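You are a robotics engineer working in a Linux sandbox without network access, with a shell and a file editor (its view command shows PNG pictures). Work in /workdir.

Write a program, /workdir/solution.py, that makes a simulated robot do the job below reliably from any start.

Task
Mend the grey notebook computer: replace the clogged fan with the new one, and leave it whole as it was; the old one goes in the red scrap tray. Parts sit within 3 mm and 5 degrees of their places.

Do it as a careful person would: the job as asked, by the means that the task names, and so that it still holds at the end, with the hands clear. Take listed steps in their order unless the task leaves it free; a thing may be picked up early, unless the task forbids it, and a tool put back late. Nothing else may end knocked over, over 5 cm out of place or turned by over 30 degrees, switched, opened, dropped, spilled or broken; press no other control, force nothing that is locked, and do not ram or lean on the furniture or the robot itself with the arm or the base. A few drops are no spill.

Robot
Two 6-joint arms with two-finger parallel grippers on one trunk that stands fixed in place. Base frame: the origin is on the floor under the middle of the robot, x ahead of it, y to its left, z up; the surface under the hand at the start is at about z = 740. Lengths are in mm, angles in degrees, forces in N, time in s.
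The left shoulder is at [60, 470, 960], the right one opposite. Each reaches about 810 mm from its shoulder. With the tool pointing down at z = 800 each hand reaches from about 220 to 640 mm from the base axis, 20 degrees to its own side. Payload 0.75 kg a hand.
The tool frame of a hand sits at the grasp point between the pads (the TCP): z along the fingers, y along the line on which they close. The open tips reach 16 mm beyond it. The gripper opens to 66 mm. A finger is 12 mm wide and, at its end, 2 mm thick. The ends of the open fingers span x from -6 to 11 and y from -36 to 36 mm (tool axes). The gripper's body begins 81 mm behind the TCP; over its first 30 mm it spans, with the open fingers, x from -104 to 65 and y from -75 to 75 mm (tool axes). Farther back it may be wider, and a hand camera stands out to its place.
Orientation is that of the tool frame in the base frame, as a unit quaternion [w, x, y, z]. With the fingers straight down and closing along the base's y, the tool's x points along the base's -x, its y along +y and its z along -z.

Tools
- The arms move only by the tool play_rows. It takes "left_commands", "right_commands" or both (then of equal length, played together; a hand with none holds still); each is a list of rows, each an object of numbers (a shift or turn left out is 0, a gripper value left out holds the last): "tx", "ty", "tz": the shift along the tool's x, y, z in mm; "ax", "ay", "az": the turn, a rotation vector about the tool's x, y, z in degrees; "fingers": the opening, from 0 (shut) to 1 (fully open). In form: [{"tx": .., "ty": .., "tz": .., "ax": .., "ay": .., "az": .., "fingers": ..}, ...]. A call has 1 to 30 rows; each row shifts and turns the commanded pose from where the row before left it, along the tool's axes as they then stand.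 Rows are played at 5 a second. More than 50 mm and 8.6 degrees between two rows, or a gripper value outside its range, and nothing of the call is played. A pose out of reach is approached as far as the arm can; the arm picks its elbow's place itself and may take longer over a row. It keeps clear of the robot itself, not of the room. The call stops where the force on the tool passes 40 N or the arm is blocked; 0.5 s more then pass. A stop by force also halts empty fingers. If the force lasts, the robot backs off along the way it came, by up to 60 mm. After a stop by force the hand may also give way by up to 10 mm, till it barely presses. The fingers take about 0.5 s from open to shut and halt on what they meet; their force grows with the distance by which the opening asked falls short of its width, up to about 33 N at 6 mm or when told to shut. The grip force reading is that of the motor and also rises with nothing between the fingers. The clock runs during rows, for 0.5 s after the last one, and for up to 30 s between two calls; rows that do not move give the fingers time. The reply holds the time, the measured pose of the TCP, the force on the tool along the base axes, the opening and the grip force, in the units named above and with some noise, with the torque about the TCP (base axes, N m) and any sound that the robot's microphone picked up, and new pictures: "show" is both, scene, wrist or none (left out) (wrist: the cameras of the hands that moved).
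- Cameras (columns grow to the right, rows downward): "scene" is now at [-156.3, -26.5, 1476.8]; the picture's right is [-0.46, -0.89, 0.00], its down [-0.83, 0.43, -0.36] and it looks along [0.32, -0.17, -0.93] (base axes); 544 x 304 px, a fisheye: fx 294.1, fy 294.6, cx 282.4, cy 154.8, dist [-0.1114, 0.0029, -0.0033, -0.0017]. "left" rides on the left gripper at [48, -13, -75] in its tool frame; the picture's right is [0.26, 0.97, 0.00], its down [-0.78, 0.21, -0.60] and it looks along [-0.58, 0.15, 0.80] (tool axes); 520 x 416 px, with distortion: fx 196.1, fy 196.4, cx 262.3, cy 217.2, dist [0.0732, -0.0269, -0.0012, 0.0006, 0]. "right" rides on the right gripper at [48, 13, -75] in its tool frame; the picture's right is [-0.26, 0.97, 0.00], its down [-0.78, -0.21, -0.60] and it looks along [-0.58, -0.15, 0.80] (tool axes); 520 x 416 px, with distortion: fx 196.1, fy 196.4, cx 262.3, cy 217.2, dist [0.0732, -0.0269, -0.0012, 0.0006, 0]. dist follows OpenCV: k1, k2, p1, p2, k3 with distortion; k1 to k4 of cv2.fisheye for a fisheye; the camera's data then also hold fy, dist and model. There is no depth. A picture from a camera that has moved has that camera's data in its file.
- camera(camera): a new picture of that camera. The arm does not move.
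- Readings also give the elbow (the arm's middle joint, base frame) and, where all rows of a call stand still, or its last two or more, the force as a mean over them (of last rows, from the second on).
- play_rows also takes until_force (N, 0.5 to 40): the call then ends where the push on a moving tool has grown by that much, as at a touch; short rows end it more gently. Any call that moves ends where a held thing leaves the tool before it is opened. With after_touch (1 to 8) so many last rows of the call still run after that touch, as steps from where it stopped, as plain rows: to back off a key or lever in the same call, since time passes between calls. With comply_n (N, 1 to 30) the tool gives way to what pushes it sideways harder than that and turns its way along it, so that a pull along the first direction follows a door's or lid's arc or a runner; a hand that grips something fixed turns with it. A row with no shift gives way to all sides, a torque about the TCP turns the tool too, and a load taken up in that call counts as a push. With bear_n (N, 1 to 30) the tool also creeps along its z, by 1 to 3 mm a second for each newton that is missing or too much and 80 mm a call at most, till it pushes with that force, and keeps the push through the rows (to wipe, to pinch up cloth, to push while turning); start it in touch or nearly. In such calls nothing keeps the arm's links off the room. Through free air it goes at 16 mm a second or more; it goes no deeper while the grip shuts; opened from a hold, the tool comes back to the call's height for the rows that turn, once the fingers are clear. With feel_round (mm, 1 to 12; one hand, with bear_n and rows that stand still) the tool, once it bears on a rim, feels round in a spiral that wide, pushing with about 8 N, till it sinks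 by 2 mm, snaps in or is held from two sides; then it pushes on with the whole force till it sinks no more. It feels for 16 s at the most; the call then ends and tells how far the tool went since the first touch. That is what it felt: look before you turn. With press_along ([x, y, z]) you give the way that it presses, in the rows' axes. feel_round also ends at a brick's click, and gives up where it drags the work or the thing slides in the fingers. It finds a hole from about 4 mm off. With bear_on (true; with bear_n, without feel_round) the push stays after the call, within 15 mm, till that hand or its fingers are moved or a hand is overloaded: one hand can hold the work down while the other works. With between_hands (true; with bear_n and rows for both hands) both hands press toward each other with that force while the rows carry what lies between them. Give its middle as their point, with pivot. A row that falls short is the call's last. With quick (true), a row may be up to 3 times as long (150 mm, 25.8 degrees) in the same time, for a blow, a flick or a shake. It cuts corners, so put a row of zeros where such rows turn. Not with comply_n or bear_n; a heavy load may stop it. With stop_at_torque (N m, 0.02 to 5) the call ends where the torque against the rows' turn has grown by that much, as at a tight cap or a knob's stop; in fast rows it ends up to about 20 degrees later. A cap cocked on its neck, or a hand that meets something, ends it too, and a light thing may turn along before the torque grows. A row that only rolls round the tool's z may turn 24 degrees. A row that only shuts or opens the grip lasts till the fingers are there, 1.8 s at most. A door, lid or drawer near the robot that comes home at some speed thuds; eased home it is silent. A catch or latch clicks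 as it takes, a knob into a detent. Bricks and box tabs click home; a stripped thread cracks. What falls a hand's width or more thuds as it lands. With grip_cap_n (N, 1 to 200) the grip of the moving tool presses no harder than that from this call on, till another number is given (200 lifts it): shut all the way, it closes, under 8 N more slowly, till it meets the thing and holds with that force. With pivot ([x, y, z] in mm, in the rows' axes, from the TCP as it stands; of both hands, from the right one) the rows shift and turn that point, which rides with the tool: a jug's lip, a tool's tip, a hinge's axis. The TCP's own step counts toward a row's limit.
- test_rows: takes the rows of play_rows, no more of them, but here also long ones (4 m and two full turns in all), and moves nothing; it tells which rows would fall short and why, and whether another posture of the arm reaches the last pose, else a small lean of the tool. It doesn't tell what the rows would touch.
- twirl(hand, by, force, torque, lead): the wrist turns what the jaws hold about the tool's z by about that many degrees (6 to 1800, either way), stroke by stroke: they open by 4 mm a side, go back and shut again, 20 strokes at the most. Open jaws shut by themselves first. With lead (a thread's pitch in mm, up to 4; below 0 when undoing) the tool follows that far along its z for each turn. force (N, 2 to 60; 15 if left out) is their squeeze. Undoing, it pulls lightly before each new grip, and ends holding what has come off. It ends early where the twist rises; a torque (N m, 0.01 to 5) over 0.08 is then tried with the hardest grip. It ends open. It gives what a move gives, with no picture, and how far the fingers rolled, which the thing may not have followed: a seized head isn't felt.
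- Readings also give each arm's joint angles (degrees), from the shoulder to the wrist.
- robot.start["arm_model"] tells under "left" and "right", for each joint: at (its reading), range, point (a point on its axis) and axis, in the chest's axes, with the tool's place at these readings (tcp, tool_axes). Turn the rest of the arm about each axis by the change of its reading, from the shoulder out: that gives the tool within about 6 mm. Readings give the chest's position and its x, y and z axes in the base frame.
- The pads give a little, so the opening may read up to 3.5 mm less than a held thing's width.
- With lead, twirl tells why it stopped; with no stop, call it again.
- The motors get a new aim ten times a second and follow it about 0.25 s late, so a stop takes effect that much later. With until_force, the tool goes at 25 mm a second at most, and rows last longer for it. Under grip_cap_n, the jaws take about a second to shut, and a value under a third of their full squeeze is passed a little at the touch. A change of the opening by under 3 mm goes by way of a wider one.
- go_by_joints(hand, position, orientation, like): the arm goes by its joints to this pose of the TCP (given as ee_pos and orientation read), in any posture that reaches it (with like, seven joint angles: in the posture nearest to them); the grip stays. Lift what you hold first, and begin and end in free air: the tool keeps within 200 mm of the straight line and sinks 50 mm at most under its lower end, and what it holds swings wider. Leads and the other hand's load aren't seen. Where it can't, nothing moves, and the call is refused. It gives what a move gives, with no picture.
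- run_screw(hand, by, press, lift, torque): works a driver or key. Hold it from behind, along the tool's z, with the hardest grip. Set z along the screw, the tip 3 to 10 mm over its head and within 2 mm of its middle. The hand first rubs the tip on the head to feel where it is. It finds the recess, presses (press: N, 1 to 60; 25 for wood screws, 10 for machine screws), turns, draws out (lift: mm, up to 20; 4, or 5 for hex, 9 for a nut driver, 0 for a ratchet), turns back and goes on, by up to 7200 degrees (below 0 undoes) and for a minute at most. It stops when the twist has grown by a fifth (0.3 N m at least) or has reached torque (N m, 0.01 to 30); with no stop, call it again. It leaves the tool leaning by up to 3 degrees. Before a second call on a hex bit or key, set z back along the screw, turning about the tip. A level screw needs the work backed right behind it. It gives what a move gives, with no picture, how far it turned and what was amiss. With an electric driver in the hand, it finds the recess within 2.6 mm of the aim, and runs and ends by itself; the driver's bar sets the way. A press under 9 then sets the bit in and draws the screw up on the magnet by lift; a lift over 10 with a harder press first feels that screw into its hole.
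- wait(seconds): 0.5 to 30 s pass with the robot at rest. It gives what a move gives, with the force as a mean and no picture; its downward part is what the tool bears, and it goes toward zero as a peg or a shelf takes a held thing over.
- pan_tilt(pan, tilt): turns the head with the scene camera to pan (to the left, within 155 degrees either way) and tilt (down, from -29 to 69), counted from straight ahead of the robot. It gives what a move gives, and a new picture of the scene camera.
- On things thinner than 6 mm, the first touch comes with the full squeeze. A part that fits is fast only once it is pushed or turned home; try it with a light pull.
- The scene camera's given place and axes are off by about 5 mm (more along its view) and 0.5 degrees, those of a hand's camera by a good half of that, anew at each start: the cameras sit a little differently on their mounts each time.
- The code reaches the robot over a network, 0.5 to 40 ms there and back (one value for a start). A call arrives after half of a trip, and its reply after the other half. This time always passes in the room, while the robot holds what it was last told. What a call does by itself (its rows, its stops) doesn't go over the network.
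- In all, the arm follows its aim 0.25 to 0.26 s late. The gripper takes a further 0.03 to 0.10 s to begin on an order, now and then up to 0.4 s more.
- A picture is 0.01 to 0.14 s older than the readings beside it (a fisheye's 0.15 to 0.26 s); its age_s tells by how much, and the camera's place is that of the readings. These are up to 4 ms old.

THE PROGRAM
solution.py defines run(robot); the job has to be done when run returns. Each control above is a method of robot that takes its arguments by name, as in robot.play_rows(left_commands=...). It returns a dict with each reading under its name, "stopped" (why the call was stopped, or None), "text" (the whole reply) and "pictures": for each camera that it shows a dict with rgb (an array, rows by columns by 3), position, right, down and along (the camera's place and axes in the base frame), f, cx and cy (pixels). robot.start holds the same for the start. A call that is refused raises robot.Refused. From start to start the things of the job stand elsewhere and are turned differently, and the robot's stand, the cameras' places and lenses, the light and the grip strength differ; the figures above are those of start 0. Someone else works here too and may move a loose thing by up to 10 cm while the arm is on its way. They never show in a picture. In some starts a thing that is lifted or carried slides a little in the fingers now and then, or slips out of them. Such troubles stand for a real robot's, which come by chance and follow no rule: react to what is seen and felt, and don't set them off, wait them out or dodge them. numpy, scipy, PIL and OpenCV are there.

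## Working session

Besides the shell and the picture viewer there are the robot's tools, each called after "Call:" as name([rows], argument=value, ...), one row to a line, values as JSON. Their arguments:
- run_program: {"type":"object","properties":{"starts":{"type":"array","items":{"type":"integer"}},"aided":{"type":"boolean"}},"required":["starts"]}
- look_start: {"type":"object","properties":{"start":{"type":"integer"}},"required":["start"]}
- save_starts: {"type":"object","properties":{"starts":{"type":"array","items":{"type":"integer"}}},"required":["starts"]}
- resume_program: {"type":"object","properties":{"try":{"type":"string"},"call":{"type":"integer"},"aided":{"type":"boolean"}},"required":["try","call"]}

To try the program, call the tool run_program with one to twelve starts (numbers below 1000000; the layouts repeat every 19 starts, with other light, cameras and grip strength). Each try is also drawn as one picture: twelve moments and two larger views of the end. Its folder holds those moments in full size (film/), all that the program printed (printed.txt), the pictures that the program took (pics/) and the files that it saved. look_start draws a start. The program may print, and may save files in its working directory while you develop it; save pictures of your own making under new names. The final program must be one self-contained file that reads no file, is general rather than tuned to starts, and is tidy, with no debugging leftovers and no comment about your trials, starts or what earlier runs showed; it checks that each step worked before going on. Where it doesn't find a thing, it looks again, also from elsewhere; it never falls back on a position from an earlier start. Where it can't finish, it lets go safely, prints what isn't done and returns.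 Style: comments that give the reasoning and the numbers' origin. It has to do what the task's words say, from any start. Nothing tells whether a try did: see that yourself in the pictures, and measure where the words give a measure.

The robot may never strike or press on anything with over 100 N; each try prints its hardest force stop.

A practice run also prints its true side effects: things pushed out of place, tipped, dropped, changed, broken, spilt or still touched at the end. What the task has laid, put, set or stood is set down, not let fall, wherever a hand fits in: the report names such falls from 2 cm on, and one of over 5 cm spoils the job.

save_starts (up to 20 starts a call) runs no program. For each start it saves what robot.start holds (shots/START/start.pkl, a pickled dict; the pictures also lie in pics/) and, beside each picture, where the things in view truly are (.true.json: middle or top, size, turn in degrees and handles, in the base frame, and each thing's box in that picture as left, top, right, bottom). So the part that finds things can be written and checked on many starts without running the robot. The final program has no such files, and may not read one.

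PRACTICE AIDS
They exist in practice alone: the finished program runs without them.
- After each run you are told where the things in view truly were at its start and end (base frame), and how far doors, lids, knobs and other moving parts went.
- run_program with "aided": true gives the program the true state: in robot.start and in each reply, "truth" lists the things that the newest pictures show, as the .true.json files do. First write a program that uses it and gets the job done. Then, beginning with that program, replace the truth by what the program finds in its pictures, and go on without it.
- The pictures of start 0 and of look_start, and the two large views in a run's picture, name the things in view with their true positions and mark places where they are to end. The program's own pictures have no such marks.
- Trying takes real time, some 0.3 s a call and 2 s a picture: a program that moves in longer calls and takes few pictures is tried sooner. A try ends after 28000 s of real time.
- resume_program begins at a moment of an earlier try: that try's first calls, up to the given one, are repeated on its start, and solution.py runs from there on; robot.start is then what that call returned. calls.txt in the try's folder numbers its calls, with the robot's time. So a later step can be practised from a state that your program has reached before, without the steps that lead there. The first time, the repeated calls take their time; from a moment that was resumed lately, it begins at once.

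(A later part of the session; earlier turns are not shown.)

```bash
cd /workdir; cat src/a_geom.py src/c_kin.py src/d_things.py src/e_arm.py
```

```text
from itertools import product

import cv2
import numpy as np
from scipy.ndimage import distance_transform_edt, maximum_filter
from scipy.optimize import least_squares
from scipy.spatial.transform import Rotation


# ------------------------------------------------------------------ poses
# A pose is a 4 x 4 matrix; lengths are in mm and angles in degrees throughout.

def shift(x=0.0, y=0.0, z=0.0):
    pose = np.eye(4)
    pose[:3, 3] = x, y, z
    return pose


def turn(x=0.0, y=0.0, z=0.0):
    """The turn by a rotation vector."""
    pose = np.eye(4)
    pose[:3, :3] = cv2.Rodrigues(np.radians([x, y, z]))[0]
    return pose


def step(six):
    """The pose that is three shifts and a rotation vector away."""
    return shift(*six[:3]) @ turn(*six[3:])


def six_of(pose):
    """The inverse of step."""
    return np.r_[pose[:3, 3], Rotation.from_matrix(pose[:3, :3]).as_rotvec(degrees=True)]


def inv(pose):
    back = np.eye(4)
    back[:3, :3] = pose[:3, :3].T
    back[:3, 3] = -pose[:3, :3].T @ pose[:3, 3]
    return back


def apply(pose, points):
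    return np.asarray(points, float) @ pose[:3, :3].T + pose[:3, 3]


def yaw_of(pose):
    return np.degrees(np.arctan2(pose[1, 0], pose[0, 0]))


def tilt_of(pose):
    return np.degrees(np.arccos(np.clip(pose[2, 2], -1, 1)))


def flat(x, y, z, yaw=0.0):
    """The pose of a thing that lies level."""
    return shift(x, y, z) @ turn(z=yaw)


def length(vector):
    return float(np.linalg.norm(vector))




# ------------------------------------------------------------------ the arms' build
# The lengths are those between the axes in robot.start['arm_model']. sign is +1 for the left arm.

SHOULDER = np.array([60.0, 470.0, 960.0])
CRANK, UPPER_ARM, FOREARM, HAND = 60.0, 300.0, 300.0, 199.75
DOWN = turn(y=180)  # fingers straight down, closing along y, the camera on the robot's side


def tool_pose(sign, q):
    return (shift(*SHOULDER * [1, sign, 1]) @ turn(z=-sign * q[0]) @ turn(y=q[1])
            @ shift(CRANK, 0, UPPER_ARM) @ turn(y=q[2]) @ shift(z=FOREARM)
            @ turn(z=-sign * q[3]) @ turn(y=q[4]) @ shift(z=HAND) @ turn(z=-sign * q[5]))


def wrist_of(sign, pose):
    """From the shoulder to the wrist, with the tool at this pose."""
    return apply(pose, [0, 0, -HAND]) - SHOULDER * [1, sign, 1]


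def joints_for(sign, pose):
    """The inverse of tool_pose, with the elbow up; a pose too far off gives the stretched arm."""
    wrist = wrist_of(sign, pose)
    upper = np.hypot(CRANK, UPPER_ARM)
    bend = np.arccos(np.clip((wrist @ wrist - upper ** 2 - FOREARM ** 2) / (2 * upper * FOREARM), -1, 1))
    lean = (np.arctan2(length(wrist[:2]), wrist[2])
            - np.arctan2(FOREARM * np.sin(bend), upper + FOREARM * np.cos(bend)))
    pan, lean, bend, crank = np.degrees([np.arctan2(wrist[1], wrist[0]), lean, bend,
                                         np.arctan2(CRANK, UPPER_ARM)])
    rest = inv(turn(z=pan) @ turn(y=lean + bend)) @ pose
    twist, pitch, roll = Rotation.from_matrix(rest[:3, :3]).as_euler('ZYZ', degrees=True)
    return np.array([-sign * pan, lean - crank, bend + crank, -sign * twist, pitch, -sign * roll])


# ------------------------------------------------------------------ the things
# Sizes were measured in the hand cameras' pictures. The notebook's frame sits in the middle of
# its upturned underside, a part's frame in the middle of the face that it lies on.

TABLE, TOP = 740.0, 778.0  # heights of the bench and of the notebook's underside
BAY = shift(35, -75, 0)    # the middle of the hatch's opening
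TIP = np.array([4.0, 0.0, 16.0])  # between the fingers' ends, in the tool's frame


def notebook_shape():
    shape = Shape()
    for a, b in (((122, -160), (122, 160)), ((107, 175), (-107, 175)),
                 ((-122, 160), (-122, -160)), ((-107, -175), (107, -175))):
        shape.path([(*a, -1), (*b, -1)], 1, GREEN, every=10, drop=np.nan)
    for x, y in ((106.3, 160.2), (106.3, -161.5), (-108.2, 160.2), (-108.2, -161.5),
                 (-10.7, 15.3), (-10.0, 159.9)):
        shape.dot(x, y, 0)  # screws
    for y in 21.2 + 6.01 * np.arange(22):
        shape.slot(67.2, 99.1, y, 0)
    shape.box(-22.3, 6.2, 47.6, 123.2, 0, -1, every=5)                # label
    shape.box(-106.1, -36.0, -109.1, 109.1, 0, DARK_LINE, every=5)    # battery
    shape.box(-100.0, -90.5, 118.4, 158.1, 2.9, 1, drop=2.9)          # three feet
    shape.box(-100.0, -90.5, -158.1, -118.4, 2.9, 1, drop=2.9)
    shape.box(29.4, 40.9, 71.2, 130.4, 8.8, 1, drop=8.8)
    return shape.plus(Shape().box(-53.1, 53.1, -67.0, 67.0, 0, 1), BAY)


def hatch_shape():
    shape = Shape().box(-5.8, 5.8, -29.9, 29.9, 12.3, 1, drop=9.3)  # the rib that it is lifted by
    for y in span(40.12, 5.35):
        shape.slot(12.8, 40.4, y, 3).slot(-40.4, -12.8, y, 3)
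    return shape


def clamp_shape():
    shape = Shape()
    for side in (-1, 1):
        shape.path([(4.8 * side, -26 * side, 10.3), (4.8 * side, 26 * side, 10.3)], -1, BLUE,
                   every=3, drop=9)
        shape.arc(0, 33 * side, 10, 5.9, -1, 90 * side - 105, 90 * side + 105, plane=BLUE,
                  every=1.5, drop=8.3)
    return shape


def fan_shapes(sense, plane):
    """The round end with the two ears that go over the pins, and the square outlet end at +x."""
    wall = dict(sense=sense, plane=plane, every=3, drop=11)
    ears = Shape().path([(-26.7, 11.5, 11), (-26.7, -11.5, 11)], ends=0.8, **wall)
    ears.arc(-11.4, 11.5, 11, 15.3, start=125, end=180, **wall)
    ears.arc(-11.4, -11.5, 11, 15.3, start=180, end=235, **wall)
    for side in (-1, 1):
        ears.arc(-16, 33 * side, 2.6, 5.6, sense, 90 * side - 110, 90 * side + 110, plane=plane,
                 every=2, drop=2.6)
    outlet = Shape()
    corners = (-8, -26.8, 11), (26.8, -26.8, 11), (26.8, 26.8, 11), (-8, 26.8, 11)
    for side in zip(corners, corners[1:]):
        outlet.path(side, ends=0.8, **wall)
    return ears, outlet


def finger_shape(width):
    """The three edges of each dark finger that stand out against the room, in the tool's frame."""
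    shape = Shape()
    for side in (-1, 1):
        for ends, out, every in (([(9.29, 3.43, 13), (13.69, 12.02, -8)], (1, 1, 0), 2.3),
                                 ([(-2.04, 0.31, 12), (-18.93, 4.96, -35)], (-1, -1, 0), 3.1),
                                 ([(7, 0.06, 15.63), (1, 0.06, 15.63)], (0, -1, 1), 1.2)):
            shape.path(np.add(ends, [0, width / 2, 0]) * [1, side, 1], 1, every=every,
                       outward=np.multiply(out, [1, side, 1]))
    return shape


def finger_solids(width):
    """Each finger as two convex pieces, from three cross-sections."""
    solids = []
    for side in (-1, 1):
        end, middle, root = (grid(xs, side * (width / 2 + np.array(ys)), zs) for xs, ys, zs in (
            ((-2, 10), (0.3, 2.5), [16]), ((-19, 20), (5, 23), [-35]), ((-23, 27), (7, 27), [-43, -78])))
        solids += [np.vstack([end, middle]), np.vstack([middle, root])]
    return solids


# The underside of the hand's body, in the tool's frame; the camera stands 11 mm proud of it.
HAND_BODY = np.vstack([grid((-104, -20, 65), (-75, 0, 75), [-81]), grid([65], (-25, 25), [-70])])
# The open hand as test_rows takes it: the fingers' ends, the rails they run on, motor and camera.
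HAND_OUTLINE = np.vstack([grid((-2, 10), (-36, 36), [16]), grid((-14, 18), (-75, 75), (-81, -111)),
                          grid([-29], (-30, 30), (-81, -111)), grid([63], (-25, 25), (-70, -111))])


class Thing:
    """A loose thing, and where it was last seen.

    size is its box. alike is the turn after which it looks the same. rim is an outline that
    shows only on the green mat; it helps to find the thing but not to measure it.
    """

    def __init__(self, name, shape, size, alike, rim=Shape()):
        self.name, self.shape, self.size, self.alike = name, shape, np.array(size, float), alike
        self.sought = shape.plus(rim)
        self.corners = grid((-0.5, 0.5), (-0.5, 0.5), (0, 1)) * size
        self.pose = None
        self.lost = False  # whether it has to be found anew
        self.not_at = []   # where a closer look did not bear out a sighting from afar

    def looks_right(self, view, pose):
        """Whether what fits the shape at this pose is this thing, and not one of the same shape."""
        return True


class Part(Thing):
    """A thing that is taken up.

    width is what the fingers span and opening how wide they come. They end at tip_height over its
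    base, at one of holds: an x, a y and the yaw of the hand. seat is its place in the notebook,
    and lead how far over that it first meets pins or rim.
    """

    def __init__(self, name, shape, size, alike, width, opening, tip_height, holds, seat, lead, **more):
        super().__init__(name, shape, size, alike, **more)
        self.width, self.opening, self.tip_height, self.holds = width, opening, tip_height, holds
        self.seat, self.lead = seat, lead
        self.bad_grips = []  # the grips that have failed on it where it now lies

    def grip(self, x, y, yaw, lean):
        """The tool's pose in the part's frame. It leans about the line on which the fingers close,
        so both pads stay level; the lower corner of their 12 mm ends keeps tip_height."""
        height = self.tip_height + 6 * abs(np.sin(np.radians(lean)))
        return flat(x, y, height, yaw) @ turn(y=lean) @ DOWN @ shift(*-TIP)


class Fan(Part):
    """The clogged fan is dusty all over; the new one is nearly black, with a white hub."""

    def __init__(self, name, dusty):
        self.dusty = dusty
        ears, outlet = fan_shapes(-1, TAN) if dusty else fan_shapes(1, GREY)
        shape = ears.arc(0, 0, 10.8, 21.1, 1, every=5 if dusty else 3)  # with the intake
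        if dusty:
            shape, rim = shape.plus(outlet), Shape()
        else:  # its outlet end is lost against the bay's black wall
            shape, rim = shape.arc(0, 0, 10.5, 7.2, -1, every=1.5), outlet
        # Across the middle, or as far beside it as the sides run straight and the ears allow.
        holds = [*grid((0, 15), [0], (0, 180)), *grid([0], (0, 8, -8), (90, -90))]
        super().__init__(name, shape, (54, 78, 11), 360, width=54, opening=66, tip_height=2.5,
                         holds=holds, seat=shift(43, -75, -25), lead=17, rim=rim)

    def looks_right(self, view, pose):
        rings = (Shape().arc(0, 0, 11, radius, 1, every=2).table[:, :3] for radius in (24, 3))
        housing, hub = (np.median(sample(view.grey, view.pixels(apply(inv(view.pose) @ pose, ring))))
                        for ring in rings)
        return (housing > 0.38 * hub) == self.dusty  # it is about 0.8 with dust and 0.2 without


# ------------------------------------------------------------------ moving an arm

class Trouble(Exception):
    """A step did not work; it is begun anew from a fresh look."""


# Each hand camera in its tool's frame, as the pictures' data give it.
MOUNTS = {'left': step([48.36, -12.89, -74.49, -31.15, -23.98, 72.43]),
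          'right': step([48.31, 12.68, -75.53, -25.69, -33.37, 100.79])}
REACH = 588.0  # shoulder to wrist; the stretched arm has 606 and is hard to steer
STAND = 182.0  # test_rows lets no part of the hand come nearer than x = 179 to the robot's stand
# Friction lets each joint rest this far to either side of where its load alone would put it.
# These are a little under what the readings show, so that making up for them never overshoots.
PLAY = np.array([0.13, 1.0, 0.28, 0.08, 0.2, 0.1])
STIFFNESS = np.array([5.9, 5.9, 5.9, 0.7, 0.7, 0.7])  # N m for each degree that a joint is held back
DRAG = 2.5  # what friction alone reads as, in newtons, while the hand goes down


class Arm:
    """One arm. Its poses are true ones: the joints' readings plus the offsets that pictures show."""

    def __init__(self, robot, side):
        self.robot, self.side = robot, side
        self.sign = 1 if side == 'left' else -1
        self.offsets = np.zeros(6)
        self.mount = MOUNTS[side]
        self.sag = np.array([0, 1.1, 0.4, 0, -0.1, 0])  # the middle of each joint's play; moves correct it
        self.aim = None              # the joints as commanded; rows are relative, so it is tracked
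        self.part = self.held = None  # what the hand holds, and its pose in the tool's frame
        self.latched = False          # whether the last sound of a catch was that of its taking
        self.read(robot.start)

    def read(self, reply):
        pose = shift(*reply[self.side + '_ee_pos'])
        pose[:3, :3] = Rotation.from_quat(np.roll(reply[self.side + '_orientation'], -1)).as_matrix()
        self.q = joints_for(self.sign, pose)  # finer than the joints' own readings
        self.width = reply[self.side + '_width']
        self.force = reply[self.side + '_contact_force'][2]
        heard = str(reply.get('heard'))
        if 'snap' in heard or 'pop' in heard:
            self.latched = heard.rfind('snap') > heard.rfind('pop')
        if self.part:
            self.part.pose = self.pose @ self.held
            if self.width < self.part.width - 5:  # the pads give by 3.5 mm at the most
                self.part = None

    @property
    def pose(self):
        return tool_pose(self.sign, self.q + self.offsets)

    def joints(self, pose):
        return joints_for(self.sign, pose) - self.offsets

    def overhang(self, pose):
        """By how much the hand, as the robot reckons it, would be too near the stand at this pose."""
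        return max(0, STAND - apply(tool_pose(self.sign, self.joints(pose)), HAND_OUTLINE)[:, 0].min())

    def strain(self, pose):
        """How ill a pose suits the arm: 0 to about 2, or infinite where it is out of reach."""
        q = self.joints(pose)
        stretch = length(wrist_of(self.sign, pose))
        # The wrist's joints end at 126 and 175 degrees; near 0 its first and last line up.
        if stretch > REACH or not 18 < q[4] < 118 or abs(q[3]) > 80 or abs(q[5]) > 165:
            return np.inf
        return np.inf if self.overhang(pose) else max(0, stretch - 565) / 15 + abs(q[5]) / 300

    def within_reach(self, pose):
        """This pose, drawn toward the shoulder as far as need be."""
        wrist = wrist_of(self.sign, pose)
        return shift(*wrist[:2] * min(0, (REACH - 15) / length(wrist) - 1)) @ pose

    def row(self, start, end):
        six = six_of(inv(tool_pose(self.sign, start)) @ tool_pose(self.sign, end))
        return dict(zip(('tx', 'ty', 'tz', 'ax', 'ay', 'az'), map(float, six)))

    def allowed(self, pose):
        """Whether the robot lets the hand come down to this pose, clear of its own body."""
        above = self.joints(self.within_reach(shift(40, 0, 130) @ pose))
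        high = joints_for(self.sign, shift(z=max(0, 930 - self.pose[2, 3])) @ tool_pose(self.sign, self.aim))
        way = [self.aim, *np.linspace(high, above, 5), self.joints(pose)]
        rows = [self.row(a, b) for a, b in zip(way, way[1:])]
        return 'fall short' not in self.robot.test_rows(**{self.side + '_commands': rows})['text']

    def jump(self, pose):
        """Go by the joints. That takes an absolute pose, so afterwards the command is known."""
        aim = self.joints(pose)
        pose = tool_pose(self.sign, aim)
        self.read(self.robot.go_by_joints(
            hand=self.side, position=pose[:3, 3].tolist(), like=np.insert(aim, 2, 0).tolist(),
            orientation=np.roll(Rotation.from_matrix(pose[:3, :3]).as_quat(), 1).tolist()))
        self.aim = aim

    def play(self, aims, opening=None, rest=1):
        """Command these joint values in turn, then stand still for some rows."""
        rows, part = [], self.part
        for aim in aims:
            whole = np.array(list(self.row(self.aim, aim).values()))
            way = np.linspace(self.aim, aim, 2 + int(max(length(whole[:3]) / 45, length(whole[3:]) / 8)))
            rows += [self.row(a, b) for a, b in zip(way, way[1:])]
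            self.aim = aim
        rows += [{} for _ in range(rest)]
        if opening is not None:
            rows[0]['fingers'] = opening / 66
        for first in range(0, len(rows), 30):
            reply = self.robot.play_rows(**{self.side + '_commands': rows[first:first + 30]})
            self.read(reply)
            if part is not self.part:
                self.regain(f'the {part.name} slipped from the fingers')
            if reply['stopped']:
                self.regain(f"the {self.side} arm was stopped: {reply['stopped']}")
        if np.abs(self.q - self.aim).max() > 6:  # twice what sag and a firm push come to
            self.regain(f'the {self.side} arm fell short')

    def regain(self, why):
        """After a stop the command is unknown: go straight up into free air, and set it anew."""
        for _ in range(8):
            if apply(self.pose, TIP)[2] < TOP + 25:
                row = dict(zip(('tx', 'ty', 'tz'), map(float, 7 * self.pose[2, :3])))
                self.read(self.robot.play_rows(**{self.side + '_commands': [row] * 3}))
        self.aim = self.q - self.sag
        self.jump(self.within_reach(shift(z=10) @ self.pose))
        raise Trouble(why)

    def steer(self, pose, pace=30.0, opening=None):
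        """Command a straight line to pose, about pace mm a row, making up for the joints' play."""
        if length(wrist_of(self.sign, pose)) > REACH + 10:
            raise Trouble(f'the {self.side} arm does not reach so far')
        start, begin, goal = self.pose, self.q, self.joints(pose)
        way = pose[:3, 3] - start[:3, 3]
        count = 1 + int(1.3 * max(length(way) / pace, np.abs(goal - begin)[3:].max() / 6))
        aims, lag, mark, sense = [], begin - self.aim, begin, np.zeros(6)
        for share in (1 - np.cos(np.pi * np.arange(1, count + 1) / count)) / 2:  # eased: no overshoot
            # The tool turns as it would by its joints, so never through the wrist's stop.
            there = tool_pose(self.sign, begin + share * (goal - begin) + self.offsets)
            there[:3, 3] = start[:3, 3] + share * way
            q = self.joints(shift(x=self.overhang(there)) @ there)
            turning = np.abs(q - mark) > 0.07  # less is the readings' noise
            sense = np.where(turning, np.sign(q - mark), sense)
            mark = np.where(turning, q, mark)
            play = PLAY * [1, length(wrist_of(self.sign, there)[:2]) / 450, 1, 1, 1, 1]  # grows with load
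            due = np.where(sense != 0, self.sag - sense * play, lag)
            if not aims and np.abs(due - lag).max() > 0.8:
                aims.append(begin - due)  # the shoulder turns back: take up its play before setting off
            aims.append(q - due)
        self.play(aims, opening)
        if abs(self.force) < 7:  # a load would pass for sag
            lag = self.q - self.aim
            at_edge = (self.q - begin) * sense > 0.15
            self.sag = np.where(at_edge, lag + sense * play, np.clip(self.sag, lag - play, lag + play))

    def move(self, pose, pace=30.0, opening=None, within=7.0):
        """Steer to pose until the TCP is within so many mm of it, seen from above."""
        for _ in range(5):
            self.steer(pose, pace, opening)
            high = self.pose[2, 3] - pose[2, 3]
            if abs(high) < 4:
                if length(self.pose[:2, 3] - pose[:2, 3]) < within:
                    return
                pose = shift(z=min(high, 0)) @ pose  # rising by a little would stir up all the play

    def rise(self, height, pace=30.0):
        """Go straight up until the fingers' ends are at this height."""
        up = height - apply(self.pose, TIP)[2]
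        if up > 4:
            self.move(self.within_reach(shift(z=up) @ self.pose), pace)

    def press(self, more):
        """Press straight down by so many newtons more. To command a lower place would not do:
        the soft joints would push the work sideways about as hard as downward."""
        here = tool_pose(self.sign, self.q)[2, 3]
        levers = np.array([here - tool_pose(self.sign, self.q + e)[2, 3] for e in np.eye(6)]) / np.radians(1000)
        self.play([self.aim + more * levers / STIFFNESS])

    def relax(self):
        """Command the joints to where they are, so that nothing springs when the fingers open.
        A catch lets go as soon as a gripping hand eases off, so on it a light push is kept."""
        if not self.latched:
            self.play([self.q - self.sag])
        elif self.force > 15:
            self.press(12 - self.force)

    def lower(self, pose, depth=0.0, push=5.0, stride=2.0, guided=-np.inf):
        """Feel down to pose and up to depth beyond it, until the hand bears push newtons or a
        catch takes. Below the height guided, pins or a rim lead the hand, and steering against them
        would only wind it up."""
        for _ in range(60):
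            height = self.pose[2, 3] - pose[2, 3]
            if self.force - DRAG > push or self.latched or height + depth < 0.7:
                break
            down = min(stride, height + depth)
            if self.force - DRAG > 3.5:
                self.press(4)
            elif height < guided:
                self.play([self.aim + self.joints(shift(z=-down) @ self.pose) - self.q])
            else:
                self.steer(shift(z=height - down) @ pose)

    def fingers(self, opening):
        self.play([], opening, rest=4)
```

```bash
cd /workdir; cat src/b_vision.py src/z_dev.py; cat S.py L.sh; ls runs | tail -30
```

```text
# ------------------------------------------------------------------ pictures

class View:
    """One picture: its lens, the pose of its camera, and the planes edges are sought in."""

    def __init__(self, picture):
        self.lens = picture
        self.pose = shift(*picture['position'])
        axes = np.column_stack([picture['right'], picture['down'], picture['along']])
        self.pose[:3, :3] = Rotation.from_matrix(axes).as_matrix()
        rgb = cv2.GaussianBlur(picture['rgb'].astype(np.float32), (0, 0), 0.6)
        r, g, b = cv2.split(rgb)
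        self.grey = (r + g + b) / 3
        # Colour differences, so that neither a shadow nor the lamp's strength counts as an edge.
        # Red is capped, so that the shading within the tray does not either. Tan is the colour of
        # dust: redder than mat and notebook, but far less so than the tray.
        red = r - (g + b) / 2
        self.planes = [self.grey, g - (r + b) / 2, b - r, np.minimum(red, 0.3 * self.grey.mean()),
                       np.minimum(red, 0.6 * self.grey - red)]
        # Contrast is judged against the brightness round about; the 12 levels keep the grain of
        # dark places from counting.
        self.level = cv2.GaussianBlur(self.grey, (0, 0), 4) + 12
        self.free = np.ones(self.grey.shape, np.uint8)

    def pixels(self, points):
        """Where points, given in the camera's frame, show; far outside if they do not."""
        lens = self.lens
        depth = np.maximum(points[..., 2], 1e-3)
        x, y = points[..., 0] / depth, points[..., 1] / depth
        r2 = x * x + y * y
        if lens['model'] == 'fisheye':
            r = np.sqrt(r2) + 1e-9
            angle = np.arctan(r)
            gain = angle * np.polyval(np.r_[lens['dist'][::-1], 1.0], angle * angle) / r
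            x, y, valid = x * gain, y * gain, angle < 1.2
        else:
            k1, k2, p1, p2, k3 = lens['dist']
            gain = 1 + r2 * (k1 + r2 * (k2 + r2 * k3))
            x, y = (x * gain + 2 * p1 * x * y + p2 * (r2 + 2 * x * x),
                    y * gain + 2 * p2 * x * y + p1 * (r2 + 2 * y * y))
            valid = r2 < 2.8  # farther out the lens polynomial folds back into the picture
        at = np.stack([lens['f'] * x + lens['cx'], lens['fy'] * y + lens['cy']], -1)
        return np.where(valid[..., None], at, -999.0)

    def cover(self, pose, solids, margin=3):
        """A copy of self.free without what these convex solids, at this pose, hide."""
        hidden = np.zeros_like(self.free)
        for corners in solids:
            points = apply(pose, corners)
            rays = points[:, :2] / np.maximum(points[:, 2:], 1.0)
            hull = cv2.convexHull(rays.astype(np.float32))[:, 0]
            # The lens bends straight sides, so they are drawn in short pieces.
            ring = np.concatenate([np.linspace(a, b, 12) for a, b in zip(hull, np.roll(hull, -1, 0))])
            radius = np.linalg.norm(ring, axis=1, keepdims=True)
            rim = self.pixels(np.c_[ring / np.maximum(1, radius / 1.6), np.ones(len(ring))])
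            rim += ring * self.lens['f'] * np.maximum(0, 1 - 1.6 / radius)
            cv2.fillPoly(hidden, [np.round(rim).astype(np.int32)], 1)
        hidden = cv2.dilate(hidden, np.ones((2 * margin + 1,) * 2, np.uint8))
        return self.free & (1 - hidden)


def sample(plane, at):
    """A plane's values at these pixels; 0 outside the picture."""
    flat_at = at.reshape(-1, 2).astype(np.float32)
    rows = -(-len(flat_at) // 1024)  # cv2.remap takes no side longer than 32767
    grid = np.resize(flat_at, (rows, 1024, 2))
    values = cv2.remap(plane, grid[..., 0], grid[..., 1], cv2.INTER_LINEAR)
    return values.ravel()[:len(flat_at)].reshape(at.shape[:-1])


# ------------------------------------------------------------------ shapes

GREY, GREEN, BLUE, RED, TAN = range(5)  # the planes of a View
DARK_LINE = 0  # an edge's sense is else +1 or -1: the plane rises or falls outward


class Shape:
    """Short pieces of the edges that a thing shows, in the thing's own frame."""

    def __init__(self):
        self.table = np.zeros((0, 12))

    def path(self, points, sense, plane=GREY, every=4.0, drop=0.0, ends=0.5, outward=None):
        """Add a polyline whose outer side is on its right, seen from above.

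        drop is the height of the wall under it: where that wall faces the camera, its foot is the
        outline. With a drop of nan the edge is left out there.
        """
        points = np.asarray(points, float)
        run = np.r_[0, np.cumsum(np.linalg.norm(np.diff(points, axis=0), axis=1))]
        count = max(1, int(round(run[-1] / every)))
        for s in (np.arange(count) + ends) / (count - 1 + 2 * ends) * run[-1]:
            k = min(np.searchsorted(run, s, 'right'), len(run) - 1)
            along = (points[k] - points[k - 1]) / (run[k] - run[k - 1])
            out = np.cross(along, [0, 0, 1.0]) if outward is None else np.array(outward, float)
            row = np.r_[points[k - 1] + along * (s - run[k - 1]), along, out / length(out),
                        sense, plane, drop]
            self.table = np.vstack([self.table, row])
        return self

    def box(self, x0, x1, y0, y1, z, sense, **how):
        corners = [(x0, y0, z), (x1, y0, z), (x1, y1, z), (x0, y1, z), (x0, y0, z)]
        for side in zip(corners, corners[1:]):
            self.path(side, sense, ends=0.8, **how)
        return self

    def arc(self, x, y, z, radius, sense, start=0, end=360, **how):
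        angles = np.radians(np.linspace(start, end, 91))
        return self.path(np.c_[x + radius * np.cos(angles), y + radius * np.sin(angles),
                               np.full(91, z)], sense, **how)

    def dot(self, x, y, z):
        """A dark spot: it is a dark line whichever way it is crossed."""
        for dx, dy in ((1, 0), (0, 1), (0.7, 0.7), (0.7, -0.7)):
            self.path([(x - dx, y - dy, z), (x + dx, y + dy, z)], DARK_LINE)
        return self

    def slot(self, x0, x1, y, z):
        """A vent slot along x: a dark line and its two ends."""
        self.path([(x0 + 2, y, z), (x1 - 2, y, z)], DARK_LINE, every=10)
        self.path([(x1, y - 0.5, z), (x1, y + 0.5, z)], 1)
        return self.path([(x0, y + 0.5, z), (x0, y - 0.5, z)], 1)

    def plus(self, other, pose=np.eye(4)):
        moved = other.table.copy()
        moved[:, :3] = apply(pose, moved[:, :3])
        moved[:, 3:6] = moved[:, 3:6] @ pose[:3, :3].T
        moved[:, 6:9] = moved[:, 6:9] @ pose[:3, :3].T
        both = Shape()
        both.table = np.vstack([self.table, moved])
        return both

    def seen(self, view, pose, free):
        """The pieces in sight at this pose (thing to camera): points, pixels, outward normals in
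        the picture, senses and planes."""
        rows = self.table
        points = rows[:, :3].copy()
        facing = np.sum((inv(pose)[:3, 3] - points) * rows[:, 6:9], 1) > 0
        points[:, 2] -= np.where(facing, np.nan_to_num(rows[:, 11]), 0)
        at, ahead, out = (view.pixels(apply(pose, points + offset))
                          for offset in (0, 0.1 * rows[:, 3:6], 0.1 * rows[:, 6:9]))
        normal = (ahead - at)[:, ::-1] * [1, -1]
        normal /= np.linalg.norm(normal, axis=1, keepdims=True) + 1e-12
        normal *= np.sign(np.sum(normal * (out - at), 1))[:, None]
        height, width = free.shape
        keep = (at > 4).all(1) & (at < [width - 5, height - 5]).all(1)
        keep &= ~(facing & np.isnan(rows[:, 11]))
        keep[keep] = free[at[keep, 1].astype(int), at[keep, 0].astype(int)] > 0
        return points[keep], at[keep], normal[keep], rows[keep, 9], rows[keep, 10]


def find_edges(view, at, normal, sense, plane, reach):
    """For each piece, how many pixels outward the picture has its edge, and whether it has one."""
    offsets = np.arange(-reach - 2, reach + 2.01, 0.5)
    across = at[:, None] + offsets[None, :, None] * normal[:, None]
    along = (normal[:, ::-1] * [1, -1])[:, None]
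    profile = np.zeros(across.shape[:2])
    for k in np.unique(plane):
        these = plane == k
        profile[these] = sum(sample(view.planes[int(k)], across[these] + side * along[these])
                             for side in (-1, 0, 1)) / 3
    profile /= sample(view.level, at)[:, None]
    rise = (profile[:, 5:-1] - profile[:, 1:-5]) * sense[:, None]
    dip = (profile[:, 6:] + profile[:, :-6]) / 2 - profile[:, 3:-3]
    response = np.where((sense == DARK_LINE)[:, None], 2 * dip, rise)
    before, here, after = response[:, :-2], response[:, 1:-1], response[:, 2:]
    offsets = offsets[4:-4]
    # Of the peaks take the strongest, but prefer near ones: vent slots all look alike.
    merit = np.sqrt(np.maximum(here, 0)) * (1 - 0.6 * np.abs(offsets) / reach)
    merit = np.where((here >= before) & (here > after), merit, 0)
    pick = np.arange(len(at)), merit.argmax(1)
    bend = np.minimum(before[pick] - 2 * here[pick] + after[pick], -1e-9)
    fine = np.clip(0.25 * (before[pick] - after[pick]) / bend, -0.25, 0.25)
    # 3 % of contrast is above the grain and below the faintest seam.
    return offsets[pick[1]] + fine, (merit[pick] > 0) & (here[pick] > 0.03)


class Fit:
    """Fitted parameters, how many pieces were in sight, and the share of them found on their place."""

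    def __init__(self, values, count, share):
        self.values, self.count, self.share = values, count, share
        self.merit = count * share ** 3


def refine(view, shape, pose_of, spread, free, start=np.zeros(6), reaches=(5, 3, 2, 2)):
    """Fit pose_of(d), the thing in the camera's frame, to the edges; spread is the prior on d."""
    d = np.array(start, float)
    prior = np.diag(1 / np.square(spread))
    for reach in reaches:
        points, at, normal, sense, plane = shape.seen(view, pose_of(d), free)
        if len(points) < 12:
            return Fit(d, len(points), 0.0)
        offset, found = find_edges(view, at, normal, sense, plane, reach)
        goal = np.sum(at * normal, 1) + offset

        def miss(six):
            return goal - np.sum(view.pixels(apply(pose_of(six), points)) * normal, 1)

        error = miss(d)
        slope = np.column_stack([(error - miss(d + 0.01 * e)) / 0.01 for e in np.eye(6)])
        for _ in range(4):
            # Cauchy weights. Neighbouring pieces err alike, so each counts as a whole pixel unsure.
            weight = found / (1 + (error / (0.3 * reach)) ** 2)
            d += np.linalg.solve(slope.T @ (slope * weight[:, None]) + prior,
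                                 slope.T @ (weight * error) - prior @ d)
            error = miss(d)
    return Fit(d, len(points), float(np.mean(found & (np.abs(error) < 1.2))))


def search(view, shape, pose_of, spread, free, trials):
    """Like refine, for a pose that may be several pixels off: it starts from the likeliest trials."""
    starts = [np.zeros(6), *likeliest(view, shape, pose_of, trials, free, 5)]
    return max((refine(view, shape, pose_of, spread, free, d, (8, 5, 3, 2, 2)) for d in starts),
               key=lambda fit: fit.merit)


def likeliest(view, shape, pose_of, trials, free, count):
    """Of many trial values, those few that lay the shape's light-dark edges best on the picture's."""
    points, _, normal, sense, plane = shape.seen(view, pose_of(np.zeros(6)), free)
    usable = np.flatnonzero(sense != DARK_LINE)
    usable = usable[::1 + len(usable) // 200]
    at = view.pixels(np.array([apply(pose_of(d), points[usable]) for d in trials]))
    score = np.zeros(len(trials))
    for k in np.unique(plane[usable]):
        these = plane[usable] == k
        smooth = cv2.GaussianBlur(view.planes[int(k)], (0, 0), 3)
        outward = normal[usable][these] * sense[usable][these, None]
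        rise = sum(sample(np.gradient(smooth, axis=1 - axis) * free / view.level, at[:, these])
                   * outward[:, axis] for axis in (0, 1))
        score += np.tanh(rise / 0.02).sum(1)  # one strong edge must not outvote many fair ones
    return trials[np.argsort(-score)[:count]]


def scan(view, shape, free, middle, radius, count):
    """The likeliest poses, at any yaw, of a thing that lies level within radius of middle.

    The picture is redrawn as a plan of the plane at the thing's mean height, and the directions
    of its edges are matched with the shape's.
    """
    rows = shape.table[shape.table[:, 9] != DARK_LINE]
    half = np.linalg.norm(rows[:, :2], axis=1).max()
    cell = max(2.0, half / 50)
    size = int(half / cell) + 2
    axis = span(cell * (size + radius // cell), cell)
    height = np.mean(rows[:, 2] - np.nan_to_num(rows[:, 11]) / 4)
    at = view.pixels(apply(inv(view.pose), grid(axis, axis, [height]) + middle))
    at = at.reshape(len(axis), len(axis), 2)
    shown = cv2.erode(sample(free, at), np.ones((3, 3), np.uint8))
    directions = {}
    for k in np.unique(rows[:, 10]):
        plan = cv2.GaussianBlur(sample(view.planes[int(k)], at), (0, 0), 1.0)
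        rise = np.array(np.gradient(plan)) / (sample(view.level, at) + 1)
        directions[k] = (rise * shown / np.sqrt(np.sum(rise ** 2, 0) + 0.03 ** 2)).astype(np.float32)
    yaws = np.arange(0, 360, np.degrees(2 * cell / half))  # steps that move the rim by two cells
    scores = np.zeros((len(yaws),) + shown.shape, np.float32)
    for score, yaw in zip(scores, yaws):
        cells = np.round(apply(turn(z=yaw), rows[:, :3])[:, :2] / cell).astype(int) + size
        outward = apply(turn(z=yaw), rows[:, 6:9]) * rows[:, 9:10]
        for k, maps in directions.items():
            for side in (0, 1):
                kernel = np.zeros((2 * size + 1,) * 2, np.float32)
                np.add.at(kernel, tuple(cells.T), outward[:, side] * (rows[:, 10] == k))
                score += cv2.filter2D(maps[side], -1, kernel, borderType=cv2.BORDER_CONSTANT)
    scores = scores[:, size:-size, size:-size]
    peak = (scores == maximum_filter(scores, 7, mode=('wrap', 'nearest', 'nearest'))) & (scores > 0)
    best = np.argwhere(peak)[np.argsort(-scores[peak])[:count]]
    return [shift(*middle) @ flat(axis[i + size], axis[j + size], 0, yaws[k]) for k, i, j in best]


def grid(*axes):
    return np.stack(np.meshgrid(*axes, indexing='ij'), -1).reshape(-1, len(axes)).astype(float)


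def span(half, every):
    return np.arange(-half, half + every / 2, every)


# ---- development only
import pickle, time, functools
np.set_printoptions(precision=1, suppress=True, linewidth=200)
DEV = dict(pics=[], moves=[], truth={}, job=None, n=0, t=0)
def rel(name, pose, h):
    t = DEV['truth'].get(name)
    if t is None or pose is None: return ''
    c = apply(pose, [0, 0, h / 2]); j = DEV['job']; n = DEV['truth'].get('grey notebook computer')
    if n is None or j.notebook is None: return ''
    mine = apply(inv(j.notebook), c); true = np.array(t['centre']) - [n['centre'][0], n['centre'][1], 778]
    return f"[est-true {mine - true} yaw {(yaw_of(inv(j.notebook) @ pose) - 90 - t['yaw'] + 90) % 180 - 90:.1f} tilt {tilt_of(pose):.1f}/{t['tilt']} true(nb) {true}]"
class Spy:
    def __init__(s, robot): s.r = robot; s.start = robot.start; s.Refused = robot.Refused
    def __getattr__(s, name):
        def call(**k):
            r = getattr(s.r, name)(**k); DEV['n'] += 1; LAST['r'] = r; DEV['t'] = r.get('time', DEV['t'])
            if r.get('pictures'):
                for t in r.get('truth') or []:
                    if 'centre' in t: DEV['truth'][t['name']] = t
            if r.get('stopped'): print('   STOP', DEV['n'], r['stopped'])
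            if r.get('heard'): print('   HEARD', DEV['n'], r['heard'])
            if name == 'test_rows' and 'fall short' in r['text']: print('   test:', r['text'][:110])
            return r
        return call
def wrap(cls, name, after=None, before=None):
    f = getattr(cls, name)
    def g(self, *a, **k):
        if before: before(self, *a, **k)
        out = f(self, *a, **k)
        if after: after(self, out, *a, **k)
        return out
    setattr(cls, name, g)
LAST = {}; SUM = []
import builtins
LOG = []
def print(*a, **k):
    LOG.append(' '.join(map(str, a)))
    t = ' '.join(map(str, a))
    if not LAST.get('end') and any(w in t for w in ('Again', 'Not done', 'STOP', 'HEARD')): SUM.append(f"{DEV['t']:.0f}s " + t.strip()[:90])
_refine = refine
def say(*a): print(f"{DEV['n']:4d} {DEV['t']:5.0f}s", *a)
_Fit = Fit
_search = search
def search(*a, **k):
    f = _search(*a, **k); LAST['fit'] = f; return f
def refine(*a, **k):
    f = _refine(*a, **k); LAST['fit'] = f; return f
def fitstr(): f = LAST['fit']; return f"share {f.share:.2f} n {f.count}"
def a_look(j, v, arm, **k):
    DEV['pics'].append(dict(lens=v.lens, side=arm.side, q=arm.q, off=arm.offsets, mount=arm.mount, w=arm.width, nb=j.notebook, n=DEV['n'], sure=v.sure,
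        held=arm.held, part=arm.part.name if arm.part else None, things={t.name: t.pose for t in j.things}, truth=dict(DEV['truth'])))
    say(f" look#{len(DEV['pics'])-1}", arm.side, arm.pose[:3, 3], fitstr(), 'sure' if v.sure else 'UNSURE', np.array2string(arm.offsets, precision=2))
wrap(Job, 'look', a_look)
def a_best(j, out, *a, **k): LAST['fit'] = out[0]
wrap(Job, 'best_fit', a_best)
NM = {'scrap tray': 'red scrap tray'}
def a_see(j, ok, v, th, *a): say('  see', th.name, ok, fitstr(), rel(NM.get(th.name, th.name), th.pose, th.size[2])); DEV['pics'][-1]['seen'] = (th.name, th.pose, ok)
wrap(Job, 'see', a_see)
def a_held(j, o, arm, v): say('  held', o, arm.part.name, fitstr(), LAST['fit'].values, rel(arm.part.name, arm.part.pose, arm.part.size[2])); DEV['pics'][-1]['seen'] = (arm.part.name, arm.part.pose, True)
wrap(Job, 'see_held', a_held)
wrap(Job, 'sight', lambda j, o, v, th, *a: say('sight', o, th.name, fitstr(), rel(NM.get(th.name, th.name), th.pose, th.size[2])))
wrap(Job, 'fit_mount', lambda j, o, arm, p: say('mount', arm.side, fitstr(), LAST['fit'].values))
wrap(Job, 'survey', lambda j, o: say('survey', six_of(j.notebook), j.left.offsets, j.right.offsets, six_of(j.scene_error)))
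wrap(Job, 'take', before=lambda j, arm, part, grip: say('TAKE', arm.side, part.name, 'at', six_of(part.pose), 'grip yaw', round(yaw_of(grip @ inv(DOWN))), 'lean', round(180 - tilt_of(grip))))
wrap(Job, 'lay', before=lambda j, arm, goal: say('LAY', arm.side, arm.part.name, six_of(goal)))
wrap(Job, 'seat', before=lambda j, arm, *a: say('SEAT', arm.part.name))
wrap(Arm, 'fingers', lambda a, o, w: say('  fingers', a.side, w, '->', a.width))
def a_play(a, o, aims, *b, **k): DEV['moves'].append(dict(side=a.side, n=DEV['n'], goal=LAST.pop('goal', None), pose=a.pose, q=a.q, aim=a.aim, f=a.force, w=np.r_[LAST['r'][a.side + '_contact_force'], LAST['r'][a.side + '_ft_torque']], sag=a.sag.copy(), off=a.offsets))
wrap(Arm, 'play', a_play)
wrap(Arm, 'steer', before=lambda a, pose, *b, **k: LAST.update(goal=pose))
def b_lower(a, *b, **k): LAST['m'] = len(DEV['moves']) - 1
def a_lower(a, o, pose, *b, **k):
    M = DEV['moves'][LAST['m']:]
    say('  lower', a.side, o, 'end', a.pose[:3, 3] - pose[:3, 3], 'rot', six_of(a.pose @ inv(pose))[3:], '|', ' '.join('(%.1f %.1f %.1f %.0f)' % (*(m['pose'][:3, 3] - pose[:3, 3]), m['f']) for m in M[-22:]))
wrap(Arm, 'lower', a_lower, b_lower)
wrap(Arm, 'press', lambda a, o, f: say('   press', a.pose[:3, 3], DEV['moves'][-1]['w'][:3]))
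wrap(Arm, 'relax', lambda a, o: say('   relax', a.pose[:3, 3], DEV['moves'][-2]['w'][:3], DEV['moves'][-1]['w'][:3]))
wrap(Job, '__init__', lambda j, o, r: DEV.update(job=j))
_run = run
def run(robot):
    t = time.time()
    try: _run(Spy(robot))
    finally:
        LAST['end'] = True; builtins.print(' | '.join(SUM).replace('HEARD ', '')[:1500]); open('log.txt', 'w').write('\n'.join(LOG) + '\n')
        DEV.pop('job'); pickle.dump(DEV, open('data.pkl', 'wb'))
# per-run summary from dev data: true place of each part when it was last seen, in the notebook's frame
import sys,glob,pickle,re,numpy as np
for d in sorted(glob.glob(f'runs/{sys.argv[1]}_*'),key=lambda x:int(x.split('start')[1])):
    D=pickle.load(open(d+'/data.pkl','rb')); T=D['truth']; out=[]
    log=open(d+'/log.txt').read()
    if T:
        n=T['grey notebook computer']['centre']
        for k in ('new fan','fan clamp','service hatch'):
            t=T[k]; out.append(f"{t['centre'][0]-n[0]:.0f},{t['centre'][1]-n[1]:.0f},{t['centre'][2]-778:.0f} y{t['yaw']:.0f} t{t['tilt']}")
    fmax=max(np.linalg.norm(m['w'][:3]) for m in D['moves']); fz=max(m['f'] for m in D['moves'])
    # descents per seating
    seats=[s.split('TAKE')[0].count('lower left') for s in log.split('SEAT')[1:]]
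    sl=[m for m in re.findall(r'held (\w+) ([a-z ]+) share (\S+) n \d+ \[([^\]]*)\]',log)]
    big=[f"{m[1][:5]}:{m[0][0]}{m[2]} "+','.join(m[3].split()[0:5:2]) for m in sl if m[0]=='False' or float(m[2])<.75 or max(abs(float(x)) for x in m[3].split())>3]
    print(d[5:],'|'.join(out),f'Fz {fz:.0f} F {fmax:.0f}',seats,big,log.strip().split('\n')[-1][:40])
L () 
{ 
    awk -v a=$2 -v b=$3 '{n=$1+0; if($1=="HEARD"||$1=="STOP")n=$2+0; if(n>0)c=n} c>=a&&c<=b' $( [ -f runs/$1/log.txt ] && echo runs/$1/log.txt || echo runs/$1/printed.txt ) | grep -v '^\.\.\.' | cut -c1-${4:-260}
}
L "$@"
015_start19
015_start21
015_start4
015_start7
015_start8
016_start20
016_start22
016_start23
016_start24
016_start25
016_start26
016_start27
016_start28
016_start29
016_start30
016_start31
016_start32
017_start25
018_start25
018_start33
018_start34
018_start35
018_start36
018_start37
018_start38
018_start39
018_start40
018_start41
018_start42
018_start43
```

```bash
cd /workdir; python S.py 018; for s in 33 35; do echo == $s; grep -n -i "clamp" runs/018_start$s/log.txt | cut -c1-220 | head -40; done
```

```text
018_start25 43,-75,-20 y-90 t0|27,-75,-9 y-90 t0|35,-75,4 y-90 t0 Fz 12 F 14 [1, 1, 1] ['new f:T0.95 -1.1,3.6,2.'] Done.
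018_start33 44,-75,-20 y-90 t0|27,-75,-9 y-90 t0|35,-75,4 y-90 t0 Fz 24 F 25 [1, 2, 1] ['fan c:T0.95 1.6,-3.4,-0.3'] Done.
018_start34 43,-75,-20 y-90 t0|27,-75,-9 y-90 t0|35,-75,4 y-90 t0 Fz 14 F 19 [1, 1, 1] [] Done.
018_start35 43,-76,-20 y-90 t0|27,-75,-9 y-90 t0|35,-75,4 y-90 t0 Fz 13 F 15 [1, 1, 1, 1] ['fan c:T0.95 0.9,-4.4,-0.1', 'fan c:T0.97 1.9,-3.5,0.2'] Done.
018_start36 43,-75,-20 y-90 t0|27,-75,-9 y-90 t0|35,-75,4 y-90 t0 Fz 14 F 18 [5, 1, 1] ['new f:T0.95 0.5,5.7,2.', 'new f:T0.96 0.4,-0.7,8.7', 'new f:T0.98 -0.1,0.1,5.7'] Done.
018_start37 43,-75,-20 y-90 t0|27,-75,-9 y-90 t0|35,-75,4 y-90 t0 Fz 17 F 20 [1, 1, 1, 1] ['fan c:T1.00 1.3,-3.3,0.3'] Done.
018_start38 43,-76,-20 y-91 t0|27,-75,-9 y-90 t0|35,-75,4 y-90 t0 Fz 17 F 17 [1, 1, 1] ['clogg:T0.95 -0.3,5.6,3.9', 'new f:T0.95 -0.,5.9,1.4'] Done.
018_start39 43,-76,-20 y-90 t0|27,-75,-9 y-90 t0|35,-75,4 y-90 t0 Fz 24 F 25 [1, 2, 1, 1] ['fan c:T1.00 -1.,-3.2,0.1'] Done.
018_start40 43,-75,-20 y-90 t0|27,-75,-9 y-90 t0|35,-75,4 y-90 t0 Fz 18 F 18 [1, 1, 1, 1] ['fan c:T0.95 -0.6,-3.7,0.7'] Done.
018_start41 43,-75,-20 y-90 t0|27,-75,-9 y-90 t0|35,-75,4 y-90 t0 Fz 12 F 13 [1, 1, 1] ['new f:T0.94 0.5,4.7,3.', 'servi:T1.00 0.5,5.5,0.4'] Done.
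018_start42 42,-75,-20 y-90 t0|27,-75,-9 y-91 t0|35,-75,4 y-90 t0 Fz 11 F 13 [1, 1, 1] ['fan c:T1.00 0.7,-3.3,-0.5'] Done.
018_start43 43,-75,-20 y-90 t0|27,-75,-9 y-90 t0|35,-75,4 y-90 t0 Fz 12 F 13 [1, 1, 1] [] Done.
== 33
26:  44   100s TAKE left fan clamp at [368.6  98.1 764.    0.    0.    0.5] grip yaw -90 lean 0
28:  48   112s   see fan clamp True share 1.00 n 62 [est-true [ 0.2 -0.8 -0.9] yaw -0.3 tilt 1.2/0 true(nb) [ 27. -75.  -9.]]
30:  50   114s   see fan clamp True share 1.00 n 62 [est-true [ 0.2 -0.7 -0.9] yaw -0.4 tilt 1.9/0 true(nb) [ 27. -75.  -9.]]
34:  57   122s LAY left fan clamp [350. 400. 740.   0.   0.  90.]
36:  60   127s   held True fan clamp share 1.00 n 39 [ 0.1  0.1 -0.4 -0.1 -0.5  0.1] [est-true [ 0.7  1.5 -0.1] yaw -0.9 tilt 1.5/1 true(nb) [ 12. 225.  30.]]
41:  73   140s   see fan clamp True share 0.98 n 62 [est-true [ 0.9  2.2 -1. ] yaw -1.1 tilt 1.8/0 true(nb) [ 11. 225. -33.]]
106: 212   312s TAKE left fan clamp at [351.  400.1 739.   -1.6  -1.2  89.4] grip yaw -90 lean 0
108: 216   319s   see fan clamp True share 1.00 n 62 [est-true [-0.3  2.  -1.9] yaw -0.6 tilt 2.1/0 true(nb) [ 11. 225. -33.]]
110: 218   320s   see fan clamp True share 0.98 n 62 [est-true [ 0.5  2.3 -2.3] yaw -0.7 tilt 2.6/0 true(nb) [ 11. 225. -33.]]
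113: 226   330s SEAT fan clamp
115: 229   336s   held True fan clamp share 0.95 n 38 [ 1.6 -0.1 -3.4  0.4 -0.3 -0.2] [est-true [-0.   0.1 -0.5] yaw -0.4 tilt 0.3/1 true(nb) [ 29. -72.  26.]]
117: 231   338s   held True fan clamp share 0.95 n 39 [ 0.1 -0.1 -0.4  0.2  0.2  0. ] [est-true [-0.1 -0.8  0.4] yaw -0.1 tilt 0.1/0 true(nb) [ 27. -76.   8.]]
125: 245   351s   held True fan clamp share 0.95 n 38 [-0.3  0.1  0.6  0.2 -0.8  0.3] [est-true [-0.5 -0.6 -0.1] yaw -0.4 tilt 0.4/1 true(nb) [ 27. -73.   2.]]
131: 260   366s   see fan clamp True share 1.00 n 62 [est-true [ 0.2 -0.7 -0.7] yaw -0.2 tilt 1.4/0 true(nb) [ 27. -75.  -9.]]
== 35
27:  43    99s TAKE left fan clamp at [419.  151.  764.    0.    0.    0.3] grip yaw -90 lean 0
29:  47   110s   see fan clamp True share 1.00 n 62 [est-true [ 0.4 -0.7 -0.5] yaw -0.2 tilt 0.9/0 true(nb) [ 27. -75.  -9.]]
31:  49   112s   see fan clamp True share 0.98 n 62 [est-true [ 0.2 -0.8 -0.9] yaw -0.5 tilt 1.9/0 true(nb) [ 27. -75.  -9.]]
35:  55   119s LAY left fan clamp [350. 460. 740.   0.   0.  90.]
37:  58   125s   held True fan clamp share 1.00 n 39 [ 0.1 -0.  -0.7 -0.1 -0.8  0.3] [est-true [-0.3  0.9 -0.7] yaw -0.7 tilt 1.2/0 true(nb) [-39. 234.  30.]]
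43:  70   138s   see fan clamp True share 1.00 n 62 [est-true [ 0.2  0.7 -1.6] yaw -0.7 tilt 1.7/0 true(nb) [-41. 234. -33.]]
122: 233   362s TAKE left fan clamp at [349.6 460.3 738.5  -1.8  -0.3  89.6] grip yaw -90 lean 0
124: 237   369s   see fan clamp True share 1.00 n 62 [est-true [ 3.  -1.  -1.9] yaw -0.6 tilt 2.8/0 true(nb) [-41. 234. -33.]]
126: 239   371s   see fan clamp True share 1.00 n 62 [est-true [ 3.2 -0.5 -2.1] yaw -0.8 tilt 3.1/0 true(nb) [-41. 234. -33.]]
129: 246   380s SEAT fan clamp
131: 249   386s   held True fan clamp share 0.95 n 39 [ 0.9 -0.  -4.4  0.3 -0.1  0. ] [est-true [ 0.1  0.1 -0.4] yaw 0.3 tilt 0.6/0 true(nb) [ 25. -74.  24.]]
133: 251   388s   held True fan clamp share 0.92 n 39 [ 0.1 -0.1 -0.6  0.2  0.3 -0.1] [est-true [-0.2  0.   0.6] yaw -0.2 tilt 0.3/0 true(nb) [ 27. -77.   7.]]
134:Again: the fan clamp has slid too far in the fingers
135: 255   394s LAY left fan clamp [332.  150.6 778.    0.    0.    0.2]
137: 257   398s   held True fan clamp share 0.95 n 39 [-0.6  0.2  2.8  0.1 -1.2  0.5] [est-true [ 0.6 -1.4 -0.2] yaw -0.4 tilt 1.0/1 true(nb) [-62. -72.  22.]]
143: 269   412s   see fan clamp True share 1.00 n 62 [est-true [ 0.3 -0.7 -1.5] yaw -0.3 tilt 1.4/0 true(nb) [-60. -74.   5.]]
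144: 271   412s TAKE left fan clamp at [332.3 150.8 776.5  -1.4  -0.2   0. ] grip yaw -90 lean 0
146: 273   414s   see fan clamp True share 1.00 n 62 [est-true [ 0.2 -0.8 -2. ] yaw -0.2 tilt 2.2/0 true(nb) [-60. -74.   5.]]
148: 275   416s   see fan clamp True share 1.00 n 62 [est-true [ 0.3 -1.4 -3. ] yaw -0.6 tilt 4.2/0 true(nb) [-60. -74.   5.]]
152: 285   427s SEAT fan clamp
154: 288   430s   held True fan clamp share 0.97 n 38 [ 1.9 -0.  -3.5  0.4  0.2 -0.2] [est-true [ 0.4 -0.5 -0.9] yaw -0.4 tilt 0.8/0 true(nb) [ 25. -72.  28.]]
156: 290   432s   held True fan clamp share 0.95 n 39 [ 0.2 -0.2 -0.9  0.2  0.4  0.1] [est-true [ 0.1 -0.3  0.1] yaw 0.1 tilt 0.4/1 true(nb) [ 29. -74.   8.]]
162: 300   443s   see fan clamp True share 0.98 n 62 [est-true [ 0.2 -0.8 -0.4] yaw -0.3 tilt 1.0/0 true(nb) [ 27. -75.  -9.]]
```

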